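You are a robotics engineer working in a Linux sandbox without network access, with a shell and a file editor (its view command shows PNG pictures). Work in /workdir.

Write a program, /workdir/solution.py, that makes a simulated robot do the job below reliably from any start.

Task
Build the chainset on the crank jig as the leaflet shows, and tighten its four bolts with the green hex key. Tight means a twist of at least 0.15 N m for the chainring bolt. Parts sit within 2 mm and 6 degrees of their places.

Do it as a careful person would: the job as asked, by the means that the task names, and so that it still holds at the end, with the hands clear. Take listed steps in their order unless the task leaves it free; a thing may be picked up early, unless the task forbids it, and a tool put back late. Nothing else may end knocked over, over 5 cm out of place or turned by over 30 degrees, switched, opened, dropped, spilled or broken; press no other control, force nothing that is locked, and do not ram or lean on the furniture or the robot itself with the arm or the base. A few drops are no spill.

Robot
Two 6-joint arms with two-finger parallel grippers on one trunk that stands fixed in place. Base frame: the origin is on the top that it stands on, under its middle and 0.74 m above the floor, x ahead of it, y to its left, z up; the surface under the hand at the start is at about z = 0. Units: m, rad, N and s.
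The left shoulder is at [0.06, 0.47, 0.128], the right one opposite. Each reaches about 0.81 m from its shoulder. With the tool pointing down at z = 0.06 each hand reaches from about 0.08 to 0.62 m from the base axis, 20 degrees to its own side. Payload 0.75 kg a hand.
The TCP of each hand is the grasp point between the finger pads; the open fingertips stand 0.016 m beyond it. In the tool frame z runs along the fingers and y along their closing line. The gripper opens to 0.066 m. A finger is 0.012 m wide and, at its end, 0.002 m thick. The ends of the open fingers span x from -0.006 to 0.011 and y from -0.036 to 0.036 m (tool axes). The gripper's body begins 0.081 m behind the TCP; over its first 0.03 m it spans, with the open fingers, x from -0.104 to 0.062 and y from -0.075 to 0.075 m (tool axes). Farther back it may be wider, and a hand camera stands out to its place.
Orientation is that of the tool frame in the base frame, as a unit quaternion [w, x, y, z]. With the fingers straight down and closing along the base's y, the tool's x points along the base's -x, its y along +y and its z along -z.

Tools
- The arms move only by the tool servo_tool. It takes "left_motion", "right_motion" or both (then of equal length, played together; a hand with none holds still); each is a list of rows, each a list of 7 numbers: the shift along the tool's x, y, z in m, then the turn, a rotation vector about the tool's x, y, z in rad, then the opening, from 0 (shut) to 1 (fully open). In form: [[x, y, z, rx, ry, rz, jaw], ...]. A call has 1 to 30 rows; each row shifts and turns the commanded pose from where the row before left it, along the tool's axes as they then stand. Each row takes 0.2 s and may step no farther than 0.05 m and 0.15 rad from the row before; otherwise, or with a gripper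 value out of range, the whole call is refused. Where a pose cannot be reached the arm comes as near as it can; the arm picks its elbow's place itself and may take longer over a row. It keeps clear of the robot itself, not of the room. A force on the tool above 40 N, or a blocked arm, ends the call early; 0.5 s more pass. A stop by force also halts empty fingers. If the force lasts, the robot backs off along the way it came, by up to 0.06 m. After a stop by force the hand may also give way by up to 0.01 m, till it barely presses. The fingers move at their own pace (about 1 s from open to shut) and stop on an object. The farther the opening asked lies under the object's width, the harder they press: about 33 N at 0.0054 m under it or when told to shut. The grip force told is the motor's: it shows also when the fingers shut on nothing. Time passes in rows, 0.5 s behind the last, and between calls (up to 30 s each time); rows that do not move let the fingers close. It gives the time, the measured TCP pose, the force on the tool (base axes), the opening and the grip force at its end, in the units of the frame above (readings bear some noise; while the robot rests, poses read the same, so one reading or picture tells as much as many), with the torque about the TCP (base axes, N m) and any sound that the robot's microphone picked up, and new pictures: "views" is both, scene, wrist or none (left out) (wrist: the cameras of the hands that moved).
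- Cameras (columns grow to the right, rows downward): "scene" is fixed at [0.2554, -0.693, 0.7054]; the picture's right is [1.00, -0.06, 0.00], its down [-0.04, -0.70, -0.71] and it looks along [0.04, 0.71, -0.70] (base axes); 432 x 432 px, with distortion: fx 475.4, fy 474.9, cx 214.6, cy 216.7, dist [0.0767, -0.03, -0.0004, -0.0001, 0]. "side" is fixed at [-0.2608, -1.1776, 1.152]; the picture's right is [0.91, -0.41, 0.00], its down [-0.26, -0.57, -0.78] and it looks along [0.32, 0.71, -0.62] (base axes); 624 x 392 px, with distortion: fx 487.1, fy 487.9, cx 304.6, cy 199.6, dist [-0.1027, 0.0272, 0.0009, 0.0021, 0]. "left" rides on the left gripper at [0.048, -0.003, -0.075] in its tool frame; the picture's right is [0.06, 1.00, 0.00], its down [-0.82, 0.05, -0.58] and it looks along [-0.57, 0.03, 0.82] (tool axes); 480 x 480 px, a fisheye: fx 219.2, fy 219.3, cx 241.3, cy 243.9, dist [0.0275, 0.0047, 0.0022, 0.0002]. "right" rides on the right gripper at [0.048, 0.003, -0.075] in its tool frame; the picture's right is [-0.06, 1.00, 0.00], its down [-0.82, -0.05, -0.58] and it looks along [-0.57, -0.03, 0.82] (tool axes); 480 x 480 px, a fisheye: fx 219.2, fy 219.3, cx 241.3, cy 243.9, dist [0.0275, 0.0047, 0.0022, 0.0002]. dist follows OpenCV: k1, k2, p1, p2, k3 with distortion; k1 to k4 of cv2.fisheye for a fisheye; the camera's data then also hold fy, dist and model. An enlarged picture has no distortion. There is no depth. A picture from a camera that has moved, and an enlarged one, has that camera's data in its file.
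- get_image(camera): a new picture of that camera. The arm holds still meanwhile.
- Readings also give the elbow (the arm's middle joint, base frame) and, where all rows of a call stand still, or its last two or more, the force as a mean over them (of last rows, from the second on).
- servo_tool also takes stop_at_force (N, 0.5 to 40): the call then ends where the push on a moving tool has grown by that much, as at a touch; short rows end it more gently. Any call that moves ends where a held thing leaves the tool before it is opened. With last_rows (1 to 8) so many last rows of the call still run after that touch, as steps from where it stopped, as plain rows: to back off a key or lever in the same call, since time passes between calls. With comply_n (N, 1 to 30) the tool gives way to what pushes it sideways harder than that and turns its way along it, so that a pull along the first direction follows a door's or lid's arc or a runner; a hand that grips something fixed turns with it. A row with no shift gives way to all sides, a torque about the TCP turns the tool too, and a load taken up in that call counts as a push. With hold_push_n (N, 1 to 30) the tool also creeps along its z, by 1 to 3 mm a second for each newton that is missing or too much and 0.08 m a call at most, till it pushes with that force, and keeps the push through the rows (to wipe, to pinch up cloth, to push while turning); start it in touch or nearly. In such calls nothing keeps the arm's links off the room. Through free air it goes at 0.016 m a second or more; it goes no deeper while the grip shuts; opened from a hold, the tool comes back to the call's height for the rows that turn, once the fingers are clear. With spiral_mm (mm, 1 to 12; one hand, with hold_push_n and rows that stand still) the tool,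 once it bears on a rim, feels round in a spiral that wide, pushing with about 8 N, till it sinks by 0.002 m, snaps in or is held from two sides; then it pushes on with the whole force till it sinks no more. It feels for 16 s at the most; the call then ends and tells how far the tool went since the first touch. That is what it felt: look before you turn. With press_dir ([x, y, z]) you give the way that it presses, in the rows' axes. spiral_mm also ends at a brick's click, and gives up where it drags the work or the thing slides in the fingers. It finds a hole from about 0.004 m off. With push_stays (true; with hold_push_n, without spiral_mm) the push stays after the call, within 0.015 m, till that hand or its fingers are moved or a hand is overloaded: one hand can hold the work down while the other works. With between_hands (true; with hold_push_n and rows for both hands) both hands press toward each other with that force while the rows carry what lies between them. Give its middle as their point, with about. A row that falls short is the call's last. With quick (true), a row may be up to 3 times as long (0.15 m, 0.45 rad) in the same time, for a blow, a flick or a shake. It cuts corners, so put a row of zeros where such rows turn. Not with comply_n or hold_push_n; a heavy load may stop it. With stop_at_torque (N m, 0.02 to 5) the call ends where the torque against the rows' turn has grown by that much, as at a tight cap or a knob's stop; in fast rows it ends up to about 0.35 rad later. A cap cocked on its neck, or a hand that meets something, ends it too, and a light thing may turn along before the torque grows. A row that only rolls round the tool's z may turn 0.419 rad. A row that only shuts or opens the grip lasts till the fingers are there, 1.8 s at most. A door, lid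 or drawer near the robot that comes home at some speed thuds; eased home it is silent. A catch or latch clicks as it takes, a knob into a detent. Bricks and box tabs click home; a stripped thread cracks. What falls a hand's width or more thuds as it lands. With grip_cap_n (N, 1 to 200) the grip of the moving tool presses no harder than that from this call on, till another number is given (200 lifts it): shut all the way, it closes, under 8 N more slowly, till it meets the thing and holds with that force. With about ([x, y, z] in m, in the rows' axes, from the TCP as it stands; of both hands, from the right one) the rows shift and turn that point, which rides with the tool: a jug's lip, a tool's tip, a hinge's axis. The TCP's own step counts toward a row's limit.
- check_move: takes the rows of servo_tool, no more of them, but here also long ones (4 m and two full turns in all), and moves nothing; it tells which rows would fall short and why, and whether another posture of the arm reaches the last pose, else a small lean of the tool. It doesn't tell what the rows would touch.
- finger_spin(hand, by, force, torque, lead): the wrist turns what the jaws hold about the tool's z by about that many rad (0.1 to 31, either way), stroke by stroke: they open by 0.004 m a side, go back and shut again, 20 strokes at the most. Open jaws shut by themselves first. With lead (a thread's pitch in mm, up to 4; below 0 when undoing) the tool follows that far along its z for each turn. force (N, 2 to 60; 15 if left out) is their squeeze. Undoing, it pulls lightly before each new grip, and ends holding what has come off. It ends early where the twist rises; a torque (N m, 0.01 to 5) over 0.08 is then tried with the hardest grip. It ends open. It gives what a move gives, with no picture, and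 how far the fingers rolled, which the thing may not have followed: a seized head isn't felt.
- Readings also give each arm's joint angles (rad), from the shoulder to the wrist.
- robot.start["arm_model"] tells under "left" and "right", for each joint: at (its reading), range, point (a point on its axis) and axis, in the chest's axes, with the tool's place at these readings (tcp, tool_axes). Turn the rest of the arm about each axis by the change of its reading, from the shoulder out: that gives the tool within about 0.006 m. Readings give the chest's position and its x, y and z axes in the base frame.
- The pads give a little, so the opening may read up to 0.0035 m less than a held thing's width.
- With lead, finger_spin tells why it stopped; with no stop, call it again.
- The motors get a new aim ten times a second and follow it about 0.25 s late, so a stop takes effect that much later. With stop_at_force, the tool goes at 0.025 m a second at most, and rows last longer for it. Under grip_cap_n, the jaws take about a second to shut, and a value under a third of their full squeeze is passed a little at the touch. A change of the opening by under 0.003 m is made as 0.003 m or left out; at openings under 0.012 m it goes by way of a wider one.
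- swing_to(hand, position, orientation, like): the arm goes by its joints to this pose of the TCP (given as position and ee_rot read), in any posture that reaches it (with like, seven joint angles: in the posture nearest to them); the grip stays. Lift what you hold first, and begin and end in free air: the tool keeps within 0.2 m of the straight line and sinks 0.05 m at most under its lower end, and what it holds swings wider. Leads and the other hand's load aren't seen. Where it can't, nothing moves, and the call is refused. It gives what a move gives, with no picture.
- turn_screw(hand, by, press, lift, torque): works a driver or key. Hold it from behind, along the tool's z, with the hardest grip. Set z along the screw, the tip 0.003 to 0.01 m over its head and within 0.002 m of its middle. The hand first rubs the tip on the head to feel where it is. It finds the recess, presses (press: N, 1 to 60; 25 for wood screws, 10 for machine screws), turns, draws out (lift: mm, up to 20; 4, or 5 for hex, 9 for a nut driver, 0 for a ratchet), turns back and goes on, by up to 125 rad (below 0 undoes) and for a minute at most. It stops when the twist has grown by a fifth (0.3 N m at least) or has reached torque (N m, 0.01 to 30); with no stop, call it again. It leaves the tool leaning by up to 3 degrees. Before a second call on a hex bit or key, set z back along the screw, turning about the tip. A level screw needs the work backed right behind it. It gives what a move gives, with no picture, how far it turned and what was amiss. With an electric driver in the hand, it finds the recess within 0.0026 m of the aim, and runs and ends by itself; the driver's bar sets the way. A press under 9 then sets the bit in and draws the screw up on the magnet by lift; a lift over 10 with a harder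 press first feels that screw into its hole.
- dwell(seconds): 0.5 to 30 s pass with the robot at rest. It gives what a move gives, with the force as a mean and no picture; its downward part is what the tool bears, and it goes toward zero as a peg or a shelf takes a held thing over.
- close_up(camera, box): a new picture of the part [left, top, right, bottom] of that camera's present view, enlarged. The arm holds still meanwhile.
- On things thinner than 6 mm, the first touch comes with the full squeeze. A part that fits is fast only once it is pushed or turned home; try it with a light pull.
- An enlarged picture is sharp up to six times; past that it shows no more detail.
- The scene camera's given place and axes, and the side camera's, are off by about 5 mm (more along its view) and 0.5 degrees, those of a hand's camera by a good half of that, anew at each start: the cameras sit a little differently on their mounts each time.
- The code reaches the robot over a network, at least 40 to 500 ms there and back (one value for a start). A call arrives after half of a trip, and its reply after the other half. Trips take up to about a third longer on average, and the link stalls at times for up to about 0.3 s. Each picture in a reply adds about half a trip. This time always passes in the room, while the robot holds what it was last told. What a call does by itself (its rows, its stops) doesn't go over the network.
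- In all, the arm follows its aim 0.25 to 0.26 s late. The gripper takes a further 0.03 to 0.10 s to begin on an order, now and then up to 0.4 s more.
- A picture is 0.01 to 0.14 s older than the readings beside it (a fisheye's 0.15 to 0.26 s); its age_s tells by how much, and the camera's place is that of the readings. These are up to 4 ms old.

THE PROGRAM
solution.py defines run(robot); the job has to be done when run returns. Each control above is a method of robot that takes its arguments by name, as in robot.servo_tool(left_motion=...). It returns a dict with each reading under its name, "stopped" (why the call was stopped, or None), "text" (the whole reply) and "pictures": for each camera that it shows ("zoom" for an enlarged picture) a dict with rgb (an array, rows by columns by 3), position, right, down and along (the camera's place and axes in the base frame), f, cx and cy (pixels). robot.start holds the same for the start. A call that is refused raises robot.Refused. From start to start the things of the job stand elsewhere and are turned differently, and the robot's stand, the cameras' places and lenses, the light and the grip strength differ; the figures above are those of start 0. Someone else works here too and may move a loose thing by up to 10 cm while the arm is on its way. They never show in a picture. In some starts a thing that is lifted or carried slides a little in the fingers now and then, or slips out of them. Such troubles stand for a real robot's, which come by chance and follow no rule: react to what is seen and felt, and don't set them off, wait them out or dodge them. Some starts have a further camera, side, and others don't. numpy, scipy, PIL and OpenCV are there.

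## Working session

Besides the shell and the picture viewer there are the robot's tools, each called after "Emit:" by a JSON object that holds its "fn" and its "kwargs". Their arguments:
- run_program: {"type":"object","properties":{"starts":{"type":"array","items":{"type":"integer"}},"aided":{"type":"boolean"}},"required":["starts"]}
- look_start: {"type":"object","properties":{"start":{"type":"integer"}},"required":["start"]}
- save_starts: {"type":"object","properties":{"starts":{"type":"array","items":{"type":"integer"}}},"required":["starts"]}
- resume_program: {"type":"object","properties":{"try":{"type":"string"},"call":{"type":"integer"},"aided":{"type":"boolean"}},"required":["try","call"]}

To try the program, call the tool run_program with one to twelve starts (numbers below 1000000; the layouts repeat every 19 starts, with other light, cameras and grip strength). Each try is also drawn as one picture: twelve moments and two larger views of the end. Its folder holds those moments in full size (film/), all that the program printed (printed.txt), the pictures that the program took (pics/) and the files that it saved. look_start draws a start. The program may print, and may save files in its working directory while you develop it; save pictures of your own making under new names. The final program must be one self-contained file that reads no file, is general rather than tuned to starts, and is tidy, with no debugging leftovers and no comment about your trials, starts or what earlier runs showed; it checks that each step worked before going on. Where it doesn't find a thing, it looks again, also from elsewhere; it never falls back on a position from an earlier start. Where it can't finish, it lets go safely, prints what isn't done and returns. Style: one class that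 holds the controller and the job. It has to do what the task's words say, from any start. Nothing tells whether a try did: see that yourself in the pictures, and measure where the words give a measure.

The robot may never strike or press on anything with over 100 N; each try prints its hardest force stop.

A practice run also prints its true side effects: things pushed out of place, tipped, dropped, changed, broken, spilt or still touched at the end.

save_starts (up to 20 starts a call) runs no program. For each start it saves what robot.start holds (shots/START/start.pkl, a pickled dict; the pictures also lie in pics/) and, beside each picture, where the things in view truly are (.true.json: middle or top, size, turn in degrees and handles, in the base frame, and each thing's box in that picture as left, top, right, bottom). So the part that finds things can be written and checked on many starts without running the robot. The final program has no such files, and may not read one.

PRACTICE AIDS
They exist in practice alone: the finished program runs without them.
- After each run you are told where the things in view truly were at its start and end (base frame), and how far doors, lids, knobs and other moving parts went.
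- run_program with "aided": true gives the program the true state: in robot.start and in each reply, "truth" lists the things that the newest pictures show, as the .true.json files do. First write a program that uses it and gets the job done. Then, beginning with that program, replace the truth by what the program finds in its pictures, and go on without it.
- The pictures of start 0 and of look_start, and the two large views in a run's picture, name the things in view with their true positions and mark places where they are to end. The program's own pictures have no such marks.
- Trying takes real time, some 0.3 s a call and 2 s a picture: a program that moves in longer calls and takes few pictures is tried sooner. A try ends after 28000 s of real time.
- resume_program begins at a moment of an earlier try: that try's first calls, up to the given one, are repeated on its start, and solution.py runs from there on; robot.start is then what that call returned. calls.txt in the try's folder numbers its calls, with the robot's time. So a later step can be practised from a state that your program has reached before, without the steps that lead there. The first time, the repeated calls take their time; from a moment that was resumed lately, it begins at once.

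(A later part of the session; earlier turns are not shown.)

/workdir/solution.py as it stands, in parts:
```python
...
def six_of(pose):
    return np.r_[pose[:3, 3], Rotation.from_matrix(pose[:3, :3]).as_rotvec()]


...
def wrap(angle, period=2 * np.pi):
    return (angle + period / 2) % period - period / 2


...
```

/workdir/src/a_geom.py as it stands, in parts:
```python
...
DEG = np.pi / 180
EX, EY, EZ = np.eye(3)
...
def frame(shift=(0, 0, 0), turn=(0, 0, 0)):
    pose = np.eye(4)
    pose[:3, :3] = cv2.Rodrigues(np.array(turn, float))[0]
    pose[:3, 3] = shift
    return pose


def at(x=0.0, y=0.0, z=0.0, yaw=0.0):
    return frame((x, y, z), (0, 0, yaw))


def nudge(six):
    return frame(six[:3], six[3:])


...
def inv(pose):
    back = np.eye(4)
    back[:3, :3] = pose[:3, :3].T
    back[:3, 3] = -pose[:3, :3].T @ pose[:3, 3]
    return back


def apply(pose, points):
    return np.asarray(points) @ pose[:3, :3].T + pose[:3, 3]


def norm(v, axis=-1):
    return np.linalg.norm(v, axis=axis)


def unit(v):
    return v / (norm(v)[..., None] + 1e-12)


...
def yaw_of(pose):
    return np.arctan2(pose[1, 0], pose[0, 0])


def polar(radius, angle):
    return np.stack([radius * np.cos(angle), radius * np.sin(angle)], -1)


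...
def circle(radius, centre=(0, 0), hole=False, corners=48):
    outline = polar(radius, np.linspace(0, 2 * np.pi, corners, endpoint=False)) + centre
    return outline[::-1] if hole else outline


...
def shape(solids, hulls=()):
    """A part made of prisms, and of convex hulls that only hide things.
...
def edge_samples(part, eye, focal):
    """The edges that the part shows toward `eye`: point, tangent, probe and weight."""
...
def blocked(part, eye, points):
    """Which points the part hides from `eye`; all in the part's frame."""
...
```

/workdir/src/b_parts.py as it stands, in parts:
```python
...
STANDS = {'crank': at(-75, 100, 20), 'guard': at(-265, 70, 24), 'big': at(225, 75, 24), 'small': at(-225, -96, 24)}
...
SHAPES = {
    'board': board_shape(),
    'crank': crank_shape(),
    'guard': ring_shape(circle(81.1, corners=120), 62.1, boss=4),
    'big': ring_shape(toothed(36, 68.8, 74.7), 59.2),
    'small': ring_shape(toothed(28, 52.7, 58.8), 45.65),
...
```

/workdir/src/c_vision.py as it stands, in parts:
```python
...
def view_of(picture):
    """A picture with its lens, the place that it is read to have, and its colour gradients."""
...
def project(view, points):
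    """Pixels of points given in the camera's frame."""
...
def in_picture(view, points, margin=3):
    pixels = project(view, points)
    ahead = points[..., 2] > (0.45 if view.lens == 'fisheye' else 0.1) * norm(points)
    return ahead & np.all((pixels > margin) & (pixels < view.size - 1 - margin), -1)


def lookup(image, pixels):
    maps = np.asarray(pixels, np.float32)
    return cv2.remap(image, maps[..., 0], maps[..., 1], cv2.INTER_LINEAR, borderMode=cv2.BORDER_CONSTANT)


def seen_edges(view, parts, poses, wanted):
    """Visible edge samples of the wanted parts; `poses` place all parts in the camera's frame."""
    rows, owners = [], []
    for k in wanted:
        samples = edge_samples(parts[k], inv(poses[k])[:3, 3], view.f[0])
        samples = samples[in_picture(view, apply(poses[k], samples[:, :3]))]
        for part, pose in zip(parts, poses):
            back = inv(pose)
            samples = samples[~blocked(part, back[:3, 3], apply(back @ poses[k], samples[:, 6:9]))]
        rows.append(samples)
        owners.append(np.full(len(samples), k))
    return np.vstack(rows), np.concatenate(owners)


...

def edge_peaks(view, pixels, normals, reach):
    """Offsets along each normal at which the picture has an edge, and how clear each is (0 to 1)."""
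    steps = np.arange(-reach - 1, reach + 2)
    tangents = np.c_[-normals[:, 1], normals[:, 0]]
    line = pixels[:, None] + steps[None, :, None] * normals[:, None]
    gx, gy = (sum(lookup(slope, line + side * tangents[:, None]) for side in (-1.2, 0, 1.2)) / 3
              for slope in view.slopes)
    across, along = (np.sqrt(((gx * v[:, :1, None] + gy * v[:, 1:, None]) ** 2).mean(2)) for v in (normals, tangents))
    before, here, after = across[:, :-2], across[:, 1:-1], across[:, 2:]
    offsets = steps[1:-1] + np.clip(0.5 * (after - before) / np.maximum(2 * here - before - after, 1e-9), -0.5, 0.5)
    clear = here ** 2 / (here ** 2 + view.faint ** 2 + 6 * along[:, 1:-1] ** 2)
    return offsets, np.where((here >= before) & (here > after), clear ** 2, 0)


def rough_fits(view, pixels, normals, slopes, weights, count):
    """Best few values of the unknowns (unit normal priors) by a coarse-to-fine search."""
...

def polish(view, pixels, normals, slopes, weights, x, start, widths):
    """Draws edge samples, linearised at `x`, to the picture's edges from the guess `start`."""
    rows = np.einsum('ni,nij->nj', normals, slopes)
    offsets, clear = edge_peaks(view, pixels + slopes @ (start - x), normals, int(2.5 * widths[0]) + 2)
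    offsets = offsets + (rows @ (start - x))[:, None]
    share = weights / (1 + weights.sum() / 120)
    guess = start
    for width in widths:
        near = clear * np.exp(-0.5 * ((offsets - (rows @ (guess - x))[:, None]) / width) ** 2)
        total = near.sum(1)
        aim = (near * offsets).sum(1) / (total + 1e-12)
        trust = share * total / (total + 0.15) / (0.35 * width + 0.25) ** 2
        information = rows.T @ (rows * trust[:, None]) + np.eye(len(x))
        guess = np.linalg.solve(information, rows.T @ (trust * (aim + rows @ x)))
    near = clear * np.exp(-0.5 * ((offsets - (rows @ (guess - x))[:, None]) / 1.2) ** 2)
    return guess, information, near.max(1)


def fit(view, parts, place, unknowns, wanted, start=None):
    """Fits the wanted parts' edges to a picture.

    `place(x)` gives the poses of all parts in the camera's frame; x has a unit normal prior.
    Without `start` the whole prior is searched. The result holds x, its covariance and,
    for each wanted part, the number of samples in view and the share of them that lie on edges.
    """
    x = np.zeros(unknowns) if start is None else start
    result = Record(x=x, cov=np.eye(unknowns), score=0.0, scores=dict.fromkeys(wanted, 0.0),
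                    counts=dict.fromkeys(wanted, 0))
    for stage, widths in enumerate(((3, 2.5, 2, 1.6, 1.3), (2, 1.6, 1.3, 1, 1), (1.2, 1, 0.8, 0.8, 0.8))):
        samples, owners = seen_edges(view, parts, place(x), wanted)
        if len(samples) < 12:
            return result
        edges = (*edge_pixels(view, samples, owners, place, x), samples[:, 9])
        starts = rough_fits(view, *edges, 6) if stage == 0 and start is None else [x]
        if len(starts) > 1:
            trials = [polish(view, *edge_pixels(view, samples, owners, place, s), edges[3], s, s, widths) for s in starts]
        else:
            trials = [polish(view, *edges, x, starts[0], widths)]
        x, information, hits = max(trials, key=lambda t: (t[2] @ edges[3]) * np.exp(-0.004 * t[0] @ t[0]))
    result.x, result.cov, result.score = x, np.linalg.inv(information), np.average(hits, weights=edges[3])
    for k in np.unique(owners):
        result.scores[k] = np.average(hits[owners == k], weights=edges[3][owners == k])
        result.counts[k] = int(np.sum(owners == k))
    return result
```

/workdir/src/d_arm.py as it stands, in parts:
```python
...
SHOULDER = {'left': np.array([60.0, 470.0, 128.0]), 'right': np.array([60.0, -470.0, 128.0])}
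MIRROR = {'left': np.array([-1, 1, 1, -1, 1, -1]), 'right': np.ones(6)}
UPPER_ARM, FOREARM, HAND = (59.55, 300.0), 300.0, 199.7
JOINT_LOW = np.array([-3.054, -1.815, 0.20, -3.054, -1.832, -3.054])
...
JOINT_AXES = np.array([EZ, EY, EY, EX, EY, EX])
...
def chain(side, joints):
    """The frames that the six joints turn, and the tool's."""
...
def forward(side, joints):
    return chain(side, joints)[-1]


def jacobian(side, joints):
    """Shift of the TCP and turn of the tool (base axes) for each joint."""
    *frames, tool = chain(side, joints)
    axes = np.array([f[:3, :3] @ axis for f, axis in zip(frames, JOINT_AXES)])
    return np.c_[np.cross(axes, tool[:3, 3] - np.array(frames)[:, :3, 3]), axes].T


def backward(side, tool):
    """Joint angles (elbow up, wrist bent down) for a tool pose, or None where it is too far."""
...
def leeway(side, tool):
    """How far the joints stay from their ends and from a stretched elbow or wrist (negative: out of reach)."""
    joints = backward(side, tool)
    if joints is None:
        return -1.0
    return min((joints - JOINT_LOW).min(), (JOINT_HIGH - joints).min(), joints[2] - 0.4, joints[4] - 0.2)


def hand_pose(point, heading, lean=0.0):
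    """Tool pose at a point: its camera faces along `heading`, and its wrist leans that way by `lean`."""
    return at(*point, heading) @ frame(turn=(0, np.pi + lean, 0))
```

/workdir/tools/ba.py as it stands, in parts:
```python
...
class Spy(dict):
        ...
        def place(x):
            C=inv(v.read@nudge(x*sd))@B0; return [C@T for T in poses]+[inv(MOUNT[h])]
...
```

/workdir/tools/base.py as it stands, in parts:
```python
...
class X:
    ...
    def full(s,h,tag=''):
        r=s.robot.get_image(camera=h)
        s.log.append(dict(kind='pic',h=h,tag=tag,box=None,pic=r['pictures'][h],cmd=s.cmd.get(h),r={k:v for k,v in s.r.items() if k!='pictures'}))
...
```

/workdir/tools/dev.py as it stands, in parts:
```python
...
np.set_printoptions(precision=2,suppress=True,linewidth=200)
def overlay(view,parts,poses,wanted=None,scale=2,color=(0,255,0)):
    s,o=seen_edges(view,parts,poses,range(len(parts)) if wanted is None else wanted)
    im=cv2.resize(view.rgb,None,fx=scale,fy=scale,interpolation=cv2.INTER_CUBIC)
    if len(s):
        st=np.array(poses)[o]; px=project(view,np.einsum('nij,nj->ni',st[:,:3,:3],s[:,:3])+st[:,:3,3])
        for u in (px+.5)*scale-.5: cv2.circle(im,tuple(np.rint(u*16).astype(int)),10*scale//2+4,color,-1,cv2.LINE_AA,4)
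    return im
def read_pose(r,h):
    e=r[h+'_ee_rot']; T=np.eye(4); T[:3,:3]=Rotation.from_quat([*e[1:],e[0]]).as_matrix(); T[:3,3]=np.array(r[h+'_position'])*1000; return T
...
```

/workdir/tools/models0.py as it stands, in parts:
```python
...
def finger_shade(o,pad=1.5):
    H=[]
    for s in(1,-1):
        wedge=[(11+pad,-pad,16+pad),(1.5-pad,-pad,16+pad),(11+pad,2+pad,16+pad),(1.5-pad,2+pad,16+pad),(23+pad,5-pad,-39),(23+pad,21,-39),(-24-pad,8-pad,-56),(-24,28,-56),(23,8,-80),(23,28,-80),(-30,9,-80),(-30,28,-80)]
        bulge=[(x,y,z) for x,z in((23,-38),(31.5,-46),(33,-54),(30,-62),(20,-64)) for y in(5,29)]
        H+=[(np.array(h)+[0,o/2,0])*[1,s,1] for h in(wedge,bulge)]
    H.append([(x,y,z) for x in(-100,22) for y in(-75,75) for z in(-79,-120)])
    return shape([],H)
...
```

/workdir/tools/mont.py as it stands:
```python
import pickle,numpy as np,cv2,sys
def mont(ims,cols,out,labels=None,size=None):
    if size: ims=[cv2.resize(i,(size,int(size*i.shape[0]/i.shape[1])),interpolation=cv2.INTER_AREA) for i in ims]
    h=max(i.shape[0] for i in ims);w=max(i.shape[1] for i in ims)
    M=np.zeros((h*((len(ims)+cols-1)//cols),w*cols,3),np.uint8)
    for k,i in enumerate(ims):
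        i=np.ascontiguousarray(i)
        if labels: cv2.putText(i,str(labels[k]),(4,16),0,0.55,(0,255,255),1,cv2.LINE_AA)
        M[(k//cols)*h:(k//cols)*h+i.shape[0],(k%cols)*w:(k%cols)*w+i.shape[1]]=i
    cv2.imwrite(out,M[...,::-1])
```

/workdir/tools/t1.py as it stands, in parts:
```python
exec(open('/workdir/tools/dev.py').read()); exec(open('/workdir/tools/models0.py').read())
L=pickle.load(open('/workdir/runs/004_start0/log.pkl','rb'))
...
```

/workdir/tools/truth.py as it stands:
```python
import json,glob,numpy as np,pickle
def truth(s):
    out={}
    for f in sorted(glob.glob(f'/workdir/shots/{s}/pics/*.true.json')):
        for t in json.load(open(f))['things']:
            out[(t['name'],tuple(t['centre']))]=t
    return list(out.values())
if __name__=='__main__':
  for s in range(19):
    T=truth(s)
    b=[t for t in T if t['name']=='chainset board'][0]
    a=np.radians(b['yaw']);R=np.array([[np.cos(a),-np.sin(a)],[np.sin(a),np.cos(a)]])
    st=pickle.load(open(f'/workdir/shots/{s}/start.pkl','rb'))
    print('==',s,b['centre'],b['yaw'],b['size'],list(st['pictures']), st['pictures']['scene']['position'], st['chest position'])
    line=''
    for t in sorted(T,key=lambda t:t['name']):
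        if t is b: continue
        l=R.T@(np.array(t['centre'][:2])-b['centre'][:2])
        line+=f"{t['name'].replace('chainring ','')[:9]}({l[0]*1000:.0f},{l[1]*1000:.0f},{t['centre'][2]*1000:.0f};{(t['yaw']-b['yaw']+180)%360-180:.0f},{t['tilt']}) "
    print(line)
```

```bash
cd /workdir && cp src/c_vision.py tools/c_vision_old.py && python3 - <<'EOF'
s=open('src/c_vision.py').read()
a=s.index('def seen_edges'); b=s.index('def edge_peaks'); c=s.index('def fit(')
new1='''def piece(name, pose):
    """A named part at a pose; a number at the name's end tells parts of one kind apart."""
    return Record(name=name, shape=SHAPES[kind_of(name)], pose=pose)


def shifted(pieces, motion):
    return [Record(name=p.name, shape=p.shape, pose=motion @ p.pose) for p in pieces]


def hidden_by(pieces, points, margin=0.0):
    """Which points the pieces hide; all in the camera's frame."""
    hidden = np.zeros(len(points), bool)
    for p in pieces:
        back = inv(p.pose)
        hidden[~hidden] = blocked(p.shape, back[:3, 3], apply(back, (points - margin * unit(points))[~hidden]))
    return hidden


def seen_edges(view, pieces, screens):
    """Point, tangent, weight and piece's number of the edge samples in sight; all in the camera's frame."""
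    rows = [np.zeros((0, 8))]
    for k, p in enumerate(pieces):
        samples = edge_samples(p.shape, inv(p.pose)[:3, 3], view.f[0])
        samples = samples[in_picture(view, apply(p.pose, samples[:, :3]))]
        samples = samples[~hidden_by([p], apply(p.pose, samples[:, 6:9]))]
        others = [other for other in pieces + screens if other is not p]
        samples = samples[~hidden_by(others, apply(p.pose, samples[:, 6:9]), 1.2)]
        rows.append(np.c_[apply(p.pose, samples[:, :3]), samples[:, 3:6] @ p.pose[:3, :3].T, samples[:, 9],
                          np.full(len(samples), k)])
    return np.vstack(rows)


def edge_pixels(view, edges, motion, x):
    """Pixels and normals of edge samples moved by `motion(x)`, and the pixels' derivatives by x."""
    pixels = project(view, apply(motion(x), edges[:, :3]))
    tangents = unit(project(view, apply(motion(x), edges[:, :3] + 0.01 * edges[:, 3:6])) - pixels)
    slopes = [(project(view, apply(motion(x + 1e-3 * step), edges[:, :3])) - pixels) / 1e-3 for step in np.eye(6)]
    return pixels, np.c_[tangents[:, 1], -tangents[:, 0]], np.stack(slopes, -1), edges[:, 6]


'''
new2='''def match(view, pieces, screens, pivot, prior):
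    """Moves the pieces, as one body, till their edges lie on the picture's.

    Poses are in the camera's frame; `prior` is the covariance of the shift and turn in the pivot's frame.
    The result holds that step, its covariance, the motion, and the share of the edges that were met.
    """
    root = np.linalg.cholesky(prior)

    def motion(x):
        return pivot @ nudge(root @ x) @ inv(pivot)

    x = np.zeros(6)
    for stage, widths in enumerate(((3, 2.5, 2, 1.6, 1.3), (2, 1.6, 1.3, 1, 1), (1.2, 1, 0.8, 0.8, 0.8))):
        edges = seen_edges(view, shifted(pieces, motion(x)), screens)
        if len(edges) < 12:
            return Record(step=np.zeros(6), cov=prior, motion=np.eye(4), score=0.0, count=0, strain=0.0, scores={})
        back = inv(motion(x))
        edges[:, :3], edges[:, 3:6] = apply(back, edges[:, :3]), edges[:, 3:6] @ back[:3, :3].T
        starts = [x] if stage else rough_fits(view, *edge_pixels(view, edges, motion, x), 6) + [x]
        trials = [polish(view, *edge_pixels(view, edges, motion, start), start, widths) for start in starts]
        x, information, hits = max(trials, key=lambda t: (t[2] @ edges[:, 6]) * np.exp(-0.004 * t[0] @ t[0]))
    owned = {p.name: edges[:, 7] == k for k, p in enumerate(pieces)}
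    return Record(step=root @ x, cov=root @ np.linalg.inv(information) @ root.T, motion=motion(x), count=len(edges),
                  score=np.average(hits, weights=edges[:, 6]), strain=norm(x),
                  scores={name: hits[own].mean() for name, own in owned.items() if own.sum() > 10})


def sweep(view, camera, pieces, screens, middle, span, cell, yaws, count):
    """Likely places of a group of pieces that may lie anywhere, at any of the yaws, in a level square.

    The picture is laid out on the plane through `middle`; `camera` and the screens are in that frame, too.
    Gives the best few (score, motion in the plane).
    """
    ticks = np.arange(-span, span + cell, cell)
    grid = apply(inv(camera), np.dstack([*np.meshgrid(ticks, ticks), np.zeros((len(ticks),) * 2)]) + middle)
    pixels = project(view, grid)
    gx, gy = (lookup(slope, pixels) for slope in view.slopes)
    east, north = (gx * d[..., :1] + gy * d[..., 1:] for d in np.gradient(pixels, axis=(1, 0)))
    energy = (gx ** 2 + gy ** 2).mean(2)
    clear = energy / (energy + 4 * view.faint ** 2) * in_picture(view, grid)
    coarse = grid[::2, ::2]
    covered = hidden_by(shifted(screens, inv(camera)), coarse.reshape(-1, 3)).reshape(coarse.shape[:2])
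    clear *= 1 - cv2.dilate(cv2.resize(covered.astype(np.uint8), clear.shape), np.ones((3, 3)))
    field = np.dstack([(east ** 2 - north ** 2).mean(2), 2 * (east * north).mean(2)])
    field = cv2.GaussianBlur((unit(field) * clear[..., None]).astype(np.float32), (0, 0), 0.8)
    sight = camera[:3, 3] - middle
    peaks = []
    for yaw in yaws:
        rows = []
        for p in shifted(pieces, at(yaw=yaw)):
            eye = apply(inv(p.pose), sight + middle[2] * EZ)
            samples = edge_samples(p.shape, eye, view.f[0])
            samples = samples[~blocked(p.shape, eye, samples[:, 6:9])]
            rows.append(np.c_[apply(p.pose, samples[:, :3]) - middle[2] * EZ, samples[:, 3:6] @ p.pose[:3, :3].T])
        spots, tangents = ((v - v[:, 2:] * sight / sight[2])[:, :2] for v in np.hsplit(np.vstack(rows), 2))
        spots, angles = np.rint(spots / cell).astype(int), np.arctan2(tangents[:, 1], tangents[:, 0])
        half = np.abs(spots).max()
        kernel = np.zeros((2 * half + 1, 2 * half + 1, 2), np.float32)
        kernel[spots[:, 1] + half, spots[:, 0] + half] = -polar(1.0, 2 * angles)
        scores = sum(cv2.filter2D(field[..., k], -1, kernel[..., k], borderType=cv2.BORDER_CONSTANT) for k in (0, 1))
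        scores /= norm(kernel).sum()
        tops = np.argwhere((scores == cv2.dilate(scores, np.ones((7, 7)))) & (scores > 0.5 * scores.max()))
        tops = sorted(tops, key=lambda t: -scores[t[0], t[1]])[:count]
        peaks += [(scores[row, col], at(middle[0] + ticks[col], middle[1] + ticks[row], 0, yaw)) for row, col in tops]
    best = []
    for score, pose in sorted(peaks, key=lambda peak: -peak[0]):
        if len(best) < count and all(norm((pose - other)[:2, 3]) > 8 * cell for _, other in best):
            best.append((score, pose))
    return best


'''
s=s[:a]+new1+s[b:c]+new2
s=s.replace('''def polish(view, pixels, normals, slopes, weights, x, start, widths):
    """Draws edge samples, linearised at `x`, to the picture's edges from the guess `start`."""''','''def polish(view, pixels, normals, slopes, weights, x, widths):
    """Draws edge samples, linearised at `x`, to the picture's edges."""''')
s=s.replace('''    offsets, clear = edge_peaks(view, pixels + slopes @ (start - x), normals, int(2.5 * widths[0]) + 2)
    offsets = offsets + (rows @ (start - x))[:, None]
''','''    offsets, clear = edge_peaks(view, pixels, normals, int(2.5 * widths[0]) + 2)
''').replace('    guess = start\n','    guess = x\n')
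open('src/c_vision.py','w').write(s)
s=open('src/b_parts.py').read()
s+='''
def kind_of(name):
    return name.rstrip('0123456789')


'''
open('src/b_parts.py','w').write(s)
s=open('tools/dev.py').read()
a=s.index('def overlay'); b=s.index('def read_pose')
s=s[:a]+'''def overlay(view,pieces,screens=[],scale=2,color=(0,255,0),im=None):
    s=seen_edges(view,pieces,screens)
    if im is None: im=cv2.resize(view.rgb,None,fx=scale,fy=scale,interpolation=cv2.INTER_CUBIC)
    for u in (project(view,s[:,:3])+.5)*scale-.5: cv2.circle(im,tuple(np.rint(u*16).astype(int)),int(10*scale//2+4),color,-1,cv2.LINE_AA,4)
    return im
'''+s[b:]
open('tools/dev.py','w').write(s)
EOF
cat > tools/t5.py <<'EOF'
exec(open('/workdir/tools/dev.py').read())
from truth import truth
kit=[piece('board',np.eye(4))]+[piece(n,p) for n,p in STANDS.items()]
for s in range(19):
    st=pickle.load(open(f'/workdir/shots/{s}/start.pkl','rb')); b=[t for t in truth(s) if t['name']=='chainset board'][0]
    for cam in ('scene','side'):
        v=view_of(st['pictures'][cam]); t0=time.time()
        c=sweep(v,v.read,kit,[],np.array([350,0,18.]),560,4,np.arange(-135,-44,2)*DEG,3); t1=time.time()
        out=[]
        for sc,pose in c:
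            piv=inv(v.read)@pose
            m=match(v,shifted(kit,piv),[],piv,np.diag([8,8,6,.01,.01,.025])**2); P=pose@nudge(m.step)
            out.append((m.score,sc,P))
        P=out[0][2]
        print(s,cam,'%.1fs %.1fs'%(t1-t0,time.time()-t1),np.array([o[:2] for o in out]).ravel(),P[:3,3]-np.r_[b['centre'][:2],0]*1000,'%.1f'%(yaw_of(P)/DEG-b['yaw']))
EOF
python3 tools/t5.py
```

```text
0 scene 1.2s 1.1s [0.4  0.22 0.15 0.12 0.18 0.1 ] [ 7.92  8.94 12.69] -0.6
0 side 1.3s 1.0s [0.26 0.22 0.11 0.12 0.11 0.11] [7.64 1.32 3.45] -0.2
1 scene 1.3s 1.0s [0.37 0.2  0.14 0.1  0.08 0.1 ] [ 2.62 -0.34 -3.42] -0.6
1 side 1.3s 1.0s [0.34 0.24 0.16 0.11 0.15 0.09] [ 6.36 -1.35 -4.56] -0.6
2 scene 1.3s 1.2s [0.4  0.26 0.15 0.11 0.15 0.11] [-1.52 -2.01 -5.03] 1.1
2 side 1.4s 1.1s [0.32 0.31 0.21 0.14 0.17 0.12] [6.66 3.41 0.84] 0.2
3 scene 1.5s 1.2s [0.39 0.21 0.13 0.08 0.13 0.07] [ 0.85  6.08 -2.13] 0.0
3 side 1.5s 1.2s [0.39 0.29 0.18 0.11 0.18 0.09] [ 0.45  1.72 -9.14] 0.0
4 scene 1.5s 1.2s [0.38 0.18 0.1  0.1  0.1  0.1 ] [-14.68   4.88   2.33] 0.9
4 side 1.5s 1.1s [0.37 0.3  0.23 0.15 0.18 0.13] [-3.18 -4.98 -0.47] 0.7
5 scene 1.4s 1.2s [0.39 0.26 0.18 0.13 0.22 0.11] [-1.43  5.82 -5.71] 0.6
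5 side 1.5s 1.2s [0.33 0.26 0.33 0.09 0.14 0.09] [6.55 8.9  1.85] 0.5
6 scene 1.4s 1.2s [0.32 0.2  0.14 0.1  0.09 0.09] [ 8.99 17.66  9.67] 0.4
6 side 1.5s 1.2s [0.33 0.24 0.15 0.13 0.11 0.13] [-0.89  5.97  8.35] 0.2
7 scene 1.5s 1.2s [0.42 0.27 0.18 0.14 0.19 0.13] [-0.45 -0.37 -1.13] -0.5
7 side 1.5s 1.1s [0.29 0.21 0.12 0.08 0.15 0.08] [-1.99 -1.84 -3.49] -0.8
8 scene 1.5s 1.3s [0.43 0.31 0.21 0.13 0.17 0.12] [ 1.15 -3.13  6.53] 0.2
8 side 1.6s 1.1s [0.31 0.27 0.11 0.17 0.11 0.16] [-0.91  9.12  2.44] 0.3
9 scene 1.6s 1.2s [0.34 0.19 0.32 0.13 0.12 0.12] [  8.19   3.89 -14.44] 0.5
9 side 1.5s 1.3s [0.34 0.25 0.19 0.1  0.17 0.08] [ 4.67 -0.56  4.44] 0.0
10 scene 1.5s 1.2s [0.39 0.27 0.24 0.15 0.22 0.11] [-3.03  9.25  5.18] 0.7
10 side 1.5s 1.1s [0.31 0.32 0.31 0.16 0.13 0.13] [-4.79  7.53 -0.35] 0.3
11 scene 1.5s 1.1s [0.36 0.19 0.22 0.13 0.36 0.12] [-1.34  3.55  5.44] 0.7
11 side 1.5s 1.3s [0.3  0.26 0.11 0.11 0.3  0.1 ] [ 1.52 11.06  0.74] 0.7
12 scene 1.5s 1.2s [0.35 0.2  0.12 0.09 0.09 0.08] [-1.08 -0.29  2.71] -0.1
12 side 1.5s 1.2s [0.35 0.26 0.2  0.1  0.16 0.1 ] [5.68 5.08 2.22] 0.1
13 scene 1.5s 1.2s [0.35 0.24 0.2  0.12 0.18 0.11] [-5.04 -1.84 -0.89] 0.7
13 side 1.5s 1.1s [0.41 0.23 0.09 0.11 0.08 0.11] [-1.71 -4.41  7.41] -0.1
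14 scene 1.5s 1.1s [0.36 0.25 0.18 0.18 0.15 0.15] [ 3.21  3.72 -5.06] -0.6
14 side 1.5s 1.2s [0.33 0.29 0.18 0.14 0.19 0.13] [7.73 2.08 1.3 ] -0.1
15 scene 1.5s 1.3s [0.33 0.21 0.1  0.09 0.1  0.09] [ 6.37  1.32 -2.01] -0.2
15 side 1.5s 1.2s [0.32 0.33 0.2  0.15 0.14 0.13] [ 3.77  0.8  -1.36] -0.2
16 scene 1.6s 1.3s [0.41 0.24 0.22 0.11 0.19 0.09] [ 6.27  0.42 -5.67] -0.5
16 side 1.5s 1.2s [0.36 0.27 0.16 0.14 0.14 0.11] [-3.75  1.18 -3.06] 0.0
17 scene 1.5s 1.2s [0.38 0.24 0.37 0.11 0.16 0.1 ] [ 4.42 -0.49 -6.98] -0.5
17 side 1.4s 1.1s [0.38 0.25 0.38 0.1  0.17 0.09] [-2.25  3.73 -4.78] -0.1
18 scene 1.5s 1.2s [0.32 0.2  0.12 0.14 0.14 0.13] [ 4.48  0.25 -7.84] 0.5
18 side 1.5s 1.2s [0.41 0.29 0.29 0.14 0.16 0.11] [ 8.87 -1.92  2.04] 0.4
```

```bash
cd /workdir && cat >> src/d_arm.py <<'EOF'
def adjoint(pose):
    """Carries a small shift and turn out of a frame that has this pose."""
    turn = pose[:3, :3]
    return np.block([[turn, np.cross(pose[:3, 3], turn.T).T], [np.zeros((3, 3)), turn]])


def read_pose(reply, side):
    w, *vector = reply[side + '_ee_rot']
    return frame(np.array(reply[side + '_position']) * 1000, Rotation.from_quat([*vector, w]).as_rotvec())


def read_joints(reply, side):
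    """The joint readings, sharpened by the finer reading of the tool's place."""
    joints = np.delete(reply[side + '_joint angles'], 2) * MIRROR[side]
    read, reckoned = read_pose(reply, side), forward(side, joints)
    miss = np.r_[read[:3, 3] - reckoned[:3, 3], six_of(read @ inv(reckoned))[3:]]
    trust = np.repeat([1 / 0.1, 1 / 0.001], 3)
    rows = np.vstack([jacobian(side, joints) * trust[:, None], np.eye(6) / 0.0006])
    return joints + np.linalg.lstsq(rows, np.r_[miss * trust, np.zeros(6)], rcond=None)[0]


EOF
cat > src/e_core.py <<'EOF'
# How far each joint's aim must lead it before it moves.
PLAY = np.array([2.8, 19.0, 6.8, 3.0, 3.5, 2.5]) * 1e-3
# Likely errors: of the board's place, then for each arm of its foot, its joint readings and its camera's mount.
ARM_ERRORS = np.r_[1.5, 1.5, 2, 0.004, 0.004, 0.004, 0.012, 0.02, 0.025, 0.04, 0.045, 0.045, 3, 3, 3, 0.006, 0.006, 0.006]
ERRORS = np.r_[9, 9, 3, 0.003, 0.003, 0.014, ARM_ERRORS, ARM_ERRORS]
SLACK = np.diag(np.repeat([0.5, 0.003], 3) ** 2)


class ChainsetBuilder:
    """Both arms, what is known of the bench (in the board's frame), and the job."""

    def __init__(self, robot):
        self.robot = robot
        self.arms = {}
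        for k, side in enumerate(SHOULDER):
            lens, read = view_of(robot.start['pictures'][side]), read_pose(robot.start, side)
            self.arms[side] = Record(side=side, slot=np.arange(18) + 6 + 18 * k, lens=lens, mount=inv(read) @ lens.read,
                                     command=read, jaw=FULL_OPENING, droop=np.zeros(6), trim=np.eye(4), held=None,
                                     grip=None)
        self.note(robot.start)
        self.base = np.eye(4)
        self.errors, self.error_cov = np.zeros(len(ERRORS)), np.diag(ERRORS ** 2)
        self.sightings = []
        self.places = {'board': np.eye(4), **STANDS, 'key': KEY_STAND, **{f'spacer{k}': PEGS[k] for k in range(4)}}

    # ------------------------------------------------------------ where the hands truly are

    def note(self, reply):
        for side, arm in self.arms.items():
            arm.joints = read_joints(reply, side)
            arm.opening = reply[side + '_opening'] * 1000
        return reply

    def foot(self, arm):
        """The arm's frame at its shoulder."""
        return nudge(self.errors[:6]) @ self.base @ frame(SHOULDER[arm.side]) @ nudge(self.errors[arm.slot[:6]])

    def eye(self, arm):
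        """The camera's pose in the tool's frame."""
        return arm.mount @ nudge(self.errors[arm.slot[12:]])

    def links(self, arm, joints):
        root = self.foot(arm) @ frame(-SHOULDER[arm.side])
        return [root @ link for link in chain(arm.side, joints + self.errors[arm.slot[6:12]])]

    def tool(self, arm, joints=None):
        return self.links(arm, arm.joints if joints is None else joints)[-1] @ arm.trim

    def joints_for(self, arm, tool):
        """The joint readings at which the tool truly has this pose, or None."""
        joints = backward(arm.side, frame(SHOULDER[arm.side]) @ inv(self.foot(arm)) @ tool @ inv(arm.trim))
        return None if joints is None else wrap(joints - self.errors[arm.slot[6:12]])

    def foresee(self, arm, joints):
        """The camera's pose at these readings (with None: in the tool's frame), and how the errors move it."""
        camera, slopes = self.eye(arm), np.zeros((6, len(ERRORS)))
        slopes[:, arm.slot[12:]] = np.eye(6)
        if joints is not None:
            *links, tool = self.links(arm, joints)
            camera = tool @ camera
            slopes[:, :6] = adjoint(inv(camera))
            slopes[:, arm.slot[:6]] = adjoint(inv(camera) @ self.foot(arm))
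            for column, link, axis in zip(arm.slot[6:12], inv(camera) @ np.array(links), JOINT_AXES):
                slopes[:, column] = np.r_[np.cross(link[:3, 3], link[:3, :3] @ axis), link[:3, :3] @ axis]
        return camera, slopes

    def learn(self, arm, joints, guess, prior, found, slack):
        """Adds what a picture told of the camera's pose, and finds the errors that explain all pictures best."""
        firmness = np.linalg.inv(found.cov) - 0.97 * np.linalg.inv(prior)
        step = np.linalg.solve(firmness, np.linalg.solve(found.cov, found.step))
        scale = np.linalg.inv(np.linalg.cholesky(4 * np.linalg.inv(firmness) + slack))
        alike = [s for s in self.sightings if s.arm is arm and joints is not None and s.joints is not None
                 and np.abs(s.joints - joints).max() < 0.05]
        self.sightings = [s for s in self.sightings if not any(s is other for other in alike[1:])]
        self.sightings.append(Record(arm=arm, joints=joints, pose=guess @ inv(nudge(step)), scale=scale))
        for _ in range(3 if len(self.sightings) < 20 else 1):
            normal, pull = np.diag(ERRORS ** -2.0), -self.errors / ERRORS ** 2
            for sighting in self.sightings:
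                camera, slopes = self.foresee(sighting.arm, sighting.joints)
                miss, rows = sighting.scale @ six_of(inv(camera) @ sighting.pose), sighting.scale @ slopes
                doubt = miss @ np.linalg.solve(np.eye(6) + rows @ self.error_cov @ rows.T, miss)
                normal += rows.T @ rows / (1 + doubt / 25)
                pull += rows.T @ miss / (1 + doubt / 25)
            self.error_cov = np.linalg.inv(normal)
            self.errors = self.errors + self.error_cov @ pull

    # ------------------------------------------------------------ looking

    def bench(self, without=()):
        return [piece(name, pose) for name, pose in self.places.items() if name not in without]

    def hand_pieces(self, arm):
        """The hand and what it holds, in the tool's frame."""
        hand = Record(name='hand', shape=finger_shade(arm.opening), pose=np.eye(4))
        return [hand] + ([piece(arm.held, arm.grip)] if arm.held else [])

    def camera(self, arm):
        return self.tool(arm) @ self.eye(arm)

    def photo(self, arm, target=None, radius=None):
        """The hand camera's whole picture, or a close-up of a ball around a point."""
        if target is None:
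            return view_of(self.robot.get_image(camera=arm.side)['pictures'][arm.side])
        point = apply(inv(self.camera(arm)), target)
        half = int(np.clip(arm.lens.f[0] * np.arctan(radius / norm(point)), 38, 130))
        column, row = np.clip(project(arm.lens, point), half + 25, arm.lens.size - half - 25).astype(int).tolist()
        box = [column - half, row - half, column + half, row + half]
        return view_of(self.robot.close_up(camera=arm.side, box=box)['pictures']['zoom'])

    def take_bearings(self, arm, view, unsure=()):
        """Tells from the known things in a picture where the camera is."""
        camera = self.camera(arm)
        slopes = self.foresee(arm, arm.joints)[1]
        prior = 2 * (slopes @ self.error_cov @ slopes.T + SLACK)
        things = shifted(self.bench(), inv(camera))
        screens = shifted(self.hand_pieces(arm), inv(self.eye(arm))) + [p for p in things if p.name in unsure]
        found = match(view, [p for p in things if p.name not in unsure], screens, np.eye(4), prior)
        if found.score < 0.27 or found.count < 60:
            return False
        self.learn(arm, arm.joints, camera, prior, found, SLACK)
        arm.trim = inv(self.links(arm, arm.joints)[-1]) @ camera @ inv(found.motion) @ inv(self.eye(arm))
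        return True

    def find_board(self):
        kit, trials = self.bench(), []
        for name in ('scene', 'side'):
            if name in self.robot.start['pictures']:
                view = view_of(self.robot.start['pictures'][name])
                for score, pose in sweep(view, view.read, kit, [], np.array([350, 0, 18.0]), 560, 4,
                                         np.arange(0, 360, 2) * DEG, 1):
                    seen = inv(view.read) @ pose
                    found = match(view, shifted(kit, seen), [], seen, np.diag([8, 8, 3, 0.01, 0.01, 0.025]) ** 2)
                    pose = pose @ nudge(found.step)
                    sight = pose[:3, 3] - view.read[:3, 3]
                    trials.append((score + found.score, at(*(pose[:3, 3] - sight * pose[2, 3] / sight[2]), yaw_of(pose))))
        self.base = inv(max(trials, key=lambda trial: trial[0])[1])

    # ------------------------------------------------------------ moving

    def play(self, arm, aims, rest=1, **options):
        """Sends the motors a run of aims (joint angles), a row each."""
        rows, jaw = [], float(arm.jaw / FULL_OPENING)
        for aim in aims:
            pose = forward(arm.side, aim)
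            step = six_of(inv(arm.command) @ pose)
            parts = int(max(norm(step[:3]) / 48, norm(step[3:]) / 0.145)) + 1
            for way in [arm.command @ nudge(step * (k + 1) / parts) for k in range(parts)]:
                rows.append((six_of(inv(arm.command) @ way) * np.repeat([0.001, 1], 3)).tolist() + [jaw])
                arm.command = way
        rows += [[0.0] * 6 + [jaw]] * rest
        for first in range(0, len(rows), 30):
            reply = self.note(self.robot.servo_tool(**{arm.side + '_motion': rows[first:first + 30]}, **options))
        return reply

    def steer(self, arm, path, rest=1):
        """Takes the joints through these readings, with their aims leading by their play and droop."""
        aims, before, way = [], arm.joints, np.zeros(6)
        for joints in path:
            way = np.where(np.abs(joints - before) > 1e-4, np.sign(joints - before), way)
            aims.append(joints + PLAY * way + arm.droop)
            before = joints
        start = arm.joints
        reply = self.play(arm, aims, rest)
        lag = aims[-1] - arm.joints
        moved = (way != 0) & (np.abs(arm.joints - start) > 1e-3)
        arm.droop = np.where(moved, lag - PLAY * way, np.clip(arm.droop, lag - PLAY, lag + PLAY))
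        return reply

    def swing(self, arm, goal):
        start, end = arm.joints, self.joints_for(arm, goal)
        step = six_of(inv(self.tool(arm)) @ goal)
        count = int(max(norm(step[:3]) / 25, norm(step[3:]) / 0.08, np.abs(end - start).max() / 0.08)) + 1
        self.steer(arm, [start + (end - start) * np.sin((k + 1) / count * np.pi / 2) ** 2 for k in range(count)])

EOF
sed -i 's/^UPPER_ARM, FOREARM/FULL_OPENING = 66.0\nUPPER_ARM, FOREARM/' src/d_arm.py
cat > tools/log.py <<'EOF'
# ---- development logging (not part of the final program)
import pickle, time, traceback, sys
np.set_printoptions(precision=2, suppress=True, linewidth=200)
LOG = []
CALLS = [0]
LINES = []
def say(*a):
    LINES.append(f'[{CALLS[0]}] ' + ' '.join(('%.2f' % x if isinstance(x, float) else str(x)) for x in a))
def callers(n=4):
    f = sys._getframe(2); out = []
    while f and len(out) < n:
        if f.f_code.co_name not in ('<listcomp>', '<genexpr>', 'call', 'wrapped'): out.append(f.f_code.co_name)
        f = f.f_back
    return '<'.join(out)
class Spy:
    def __init__(s, robot): s.robot = robot; s.start = robot.start; s.Refused = robot.Refused; s.last = robot.start
    def __getattr__(s, name):
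        def call(**kw):
            r = getattr(s.robot, name)(**kw); CALLS[0] += 1
            e = dict(kind=name, n=CALLS[0], by=callers(6), kw={k: v for k, v in kw.items() if 'motion' not in k}, r={k: v for k, v in r.items() if k != 'pictures'})
            for k, p in (r.get('pictures') or {}).items():
                p['n'] = CALLS[0]
                e['pic'] = {**p, 'rgb': cv2.imencode('.jpg', np.asarray(p['rgb'])[..., ::-1], [1, 96, cv2.IMWRITE_JPEG_SAMPLING_FACTOR, cv2.IMWRITE_JPEG_SAMPLING_FACTOR_444])[1]}
            if 'left_position' in r: s.last = r
            if r.get('stopped'): say('HALT', name, r['stopped'], e['by'])
            LOG.append(e); return r
        return call
_view_of, _match = view_of, match
def view_of(p):
    v = _view_of(p); v.n = p.get('n', 0); return v
def match(view, pieces, screens, pivot, prior, *a, **k):
    m = _match(view, pieces, screens, pivot, prior, *a, **k)
    slim = lambda ps: [(p.name, p.pose, getattr(p.shape, 'opening', None)) for p in ps]
    LOG.append(dict(kind='match', n=view.n, by=callers(), pieces=slim(pieces), screens=slim(screens), pivot=pivot, prior=prior, m=vars(m)))
    say('  match', view.n, callers(2), pieces[0].name if len(pieces) == 1 else len(pieces), 'score', float(m.score), 'n', m.count, 'strain', float(m.strain), m.step * np.repeat([1, 1 / DEG], 3))
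    return m
def dump():
    pickle.dump(LOG, open('log.pkl', 'wb')); open('trace.txt', 'w').write('\n'.join(LINES) + '\n')
EOF
cat > exp.py <<'EOF'
def run(robot):
    t0=time.time()
    try: body(Spy(robot))
    except Exception: traceback.print_exc()
    dump(); print('real',time.time()-t0)
def body(robot):
    c=ChainsetBuilder(robot); rng=np.random.default_rng(1)
    c.find_board(); say('base',six_of(inv(c.base)))
    L,R=c.arms['left'],c.arms['right']
    for a in (L,R): c.take_bearings(a,a.lens)
    park={'left':c.base@hand_pose([290,250,230],0),'right':c.base@hand_pose([260,-300,250],0)}
    c.swing(R,park['right'])
    for a in (L,R):
        sh=c.foot(a)[:3,3]; n=0
        while n<9:
            p=np.r_[rng.uniform(-200,50) if a is L else rng.uniform(-30,330),rng.uniform(-110,60),rng.uniform(95,140)+(60 if a is R else 0)]
            T=hand_pose(p,rng.uniform(-3.1,3.1),rng.uniform(0,.55)); q=c.joints_for(a,T)
            if q is None or leeway(a.side,forward(a.side,q))<.15 or norm((p-sh)[:2])<340 or abs(q[5])>2.3 or chain(a.side,q)[2][1,3]>440: continue
            n+=1; c.swing(a,T)
            C=c.camera(a); d=C[:3,:3]@unit(np.array([0,-.45,1])); tg=C[:3,3]+d*(25-C[2,3])/d[2]
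            c.take_bearings(a,c.photo(a,tg,110))
            say(a.side,'innov at tcp',(c.camera(a)@inv(c.eye(a)))[:3,3]-(C@inv(c.eye(a)))[:3,3],'at target',apply(c.camera(a)@inv(C),tg)-tg)
            if n in (3,6):
                for jaw in (20,40):
                    a.jaw=jaw; c.play(a,[],6); c.photo(a,apply(c.tool(a),[5,0,0]),35 if jaw==20 else 55); LOG[-1]['fingers']=(a.side,a.opening)
                a.jaw=66
        say(a.side,'errors',c.errors[a.slot]/ARM_ERRORS)
        hub=JIG_HUB[:3,3]+[0,0,60]; az=np.arctan2(*(sh-hub)[1::-1])
        T=hand_pose(hub,az+np.pi,0) if a is L else hand_pose(hub,az,33*DEG)
        for n in range(6):
            G=T@at(*rng.uniform(-15,15,2)); c.swing(a,at(z=25)@G)
            for k in range(5):
                g=G if k<4 else at(z=-4)@G
                q0=a.joints; c.swing(a,g); LOG[-1]['fine']=(a.side,n,k,q0,c.joints_for(a,g),backward(a.side,a.command),a.joints)
                say('fine',a.side,n,k,at(yaw=-az)[:3,:3]@(c.tool(a)-g)[:3,3],(a.joints-c.joints_for(a,g))*1e3,'droop',a.droop*1e3)
        c.swing(a,at(z=100)@T); c.swing(a,park[a.side])
    LOG.append(dict(kind='state',errors=c.errors,cov=c.error_cov,base=c.base,mount={s:a.mount for s,a in c.arms.items()},sightings=[(s.arm.side,s.joints,s.pose,s.scale) for s in c.sightings]))
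EOF
cat > build.sh <<'EOF'
#!/bin/sh
# usage: build.sh exp.py  (dev build) | build.sh (final build)
cd /workdir
if [ -n "$1" ]; then cat src/[a-y]_*.py tools/log.py "$1" > solution.py; else cat src/*.py > solution.py; fi
python3 -c "import ast;ast.parse(open('/workdir/solution.py').read())"
EOF
chmod +x build.sh; ./build.sh exp.py && python3 -c "import solution"
```

```text
(no output)
```

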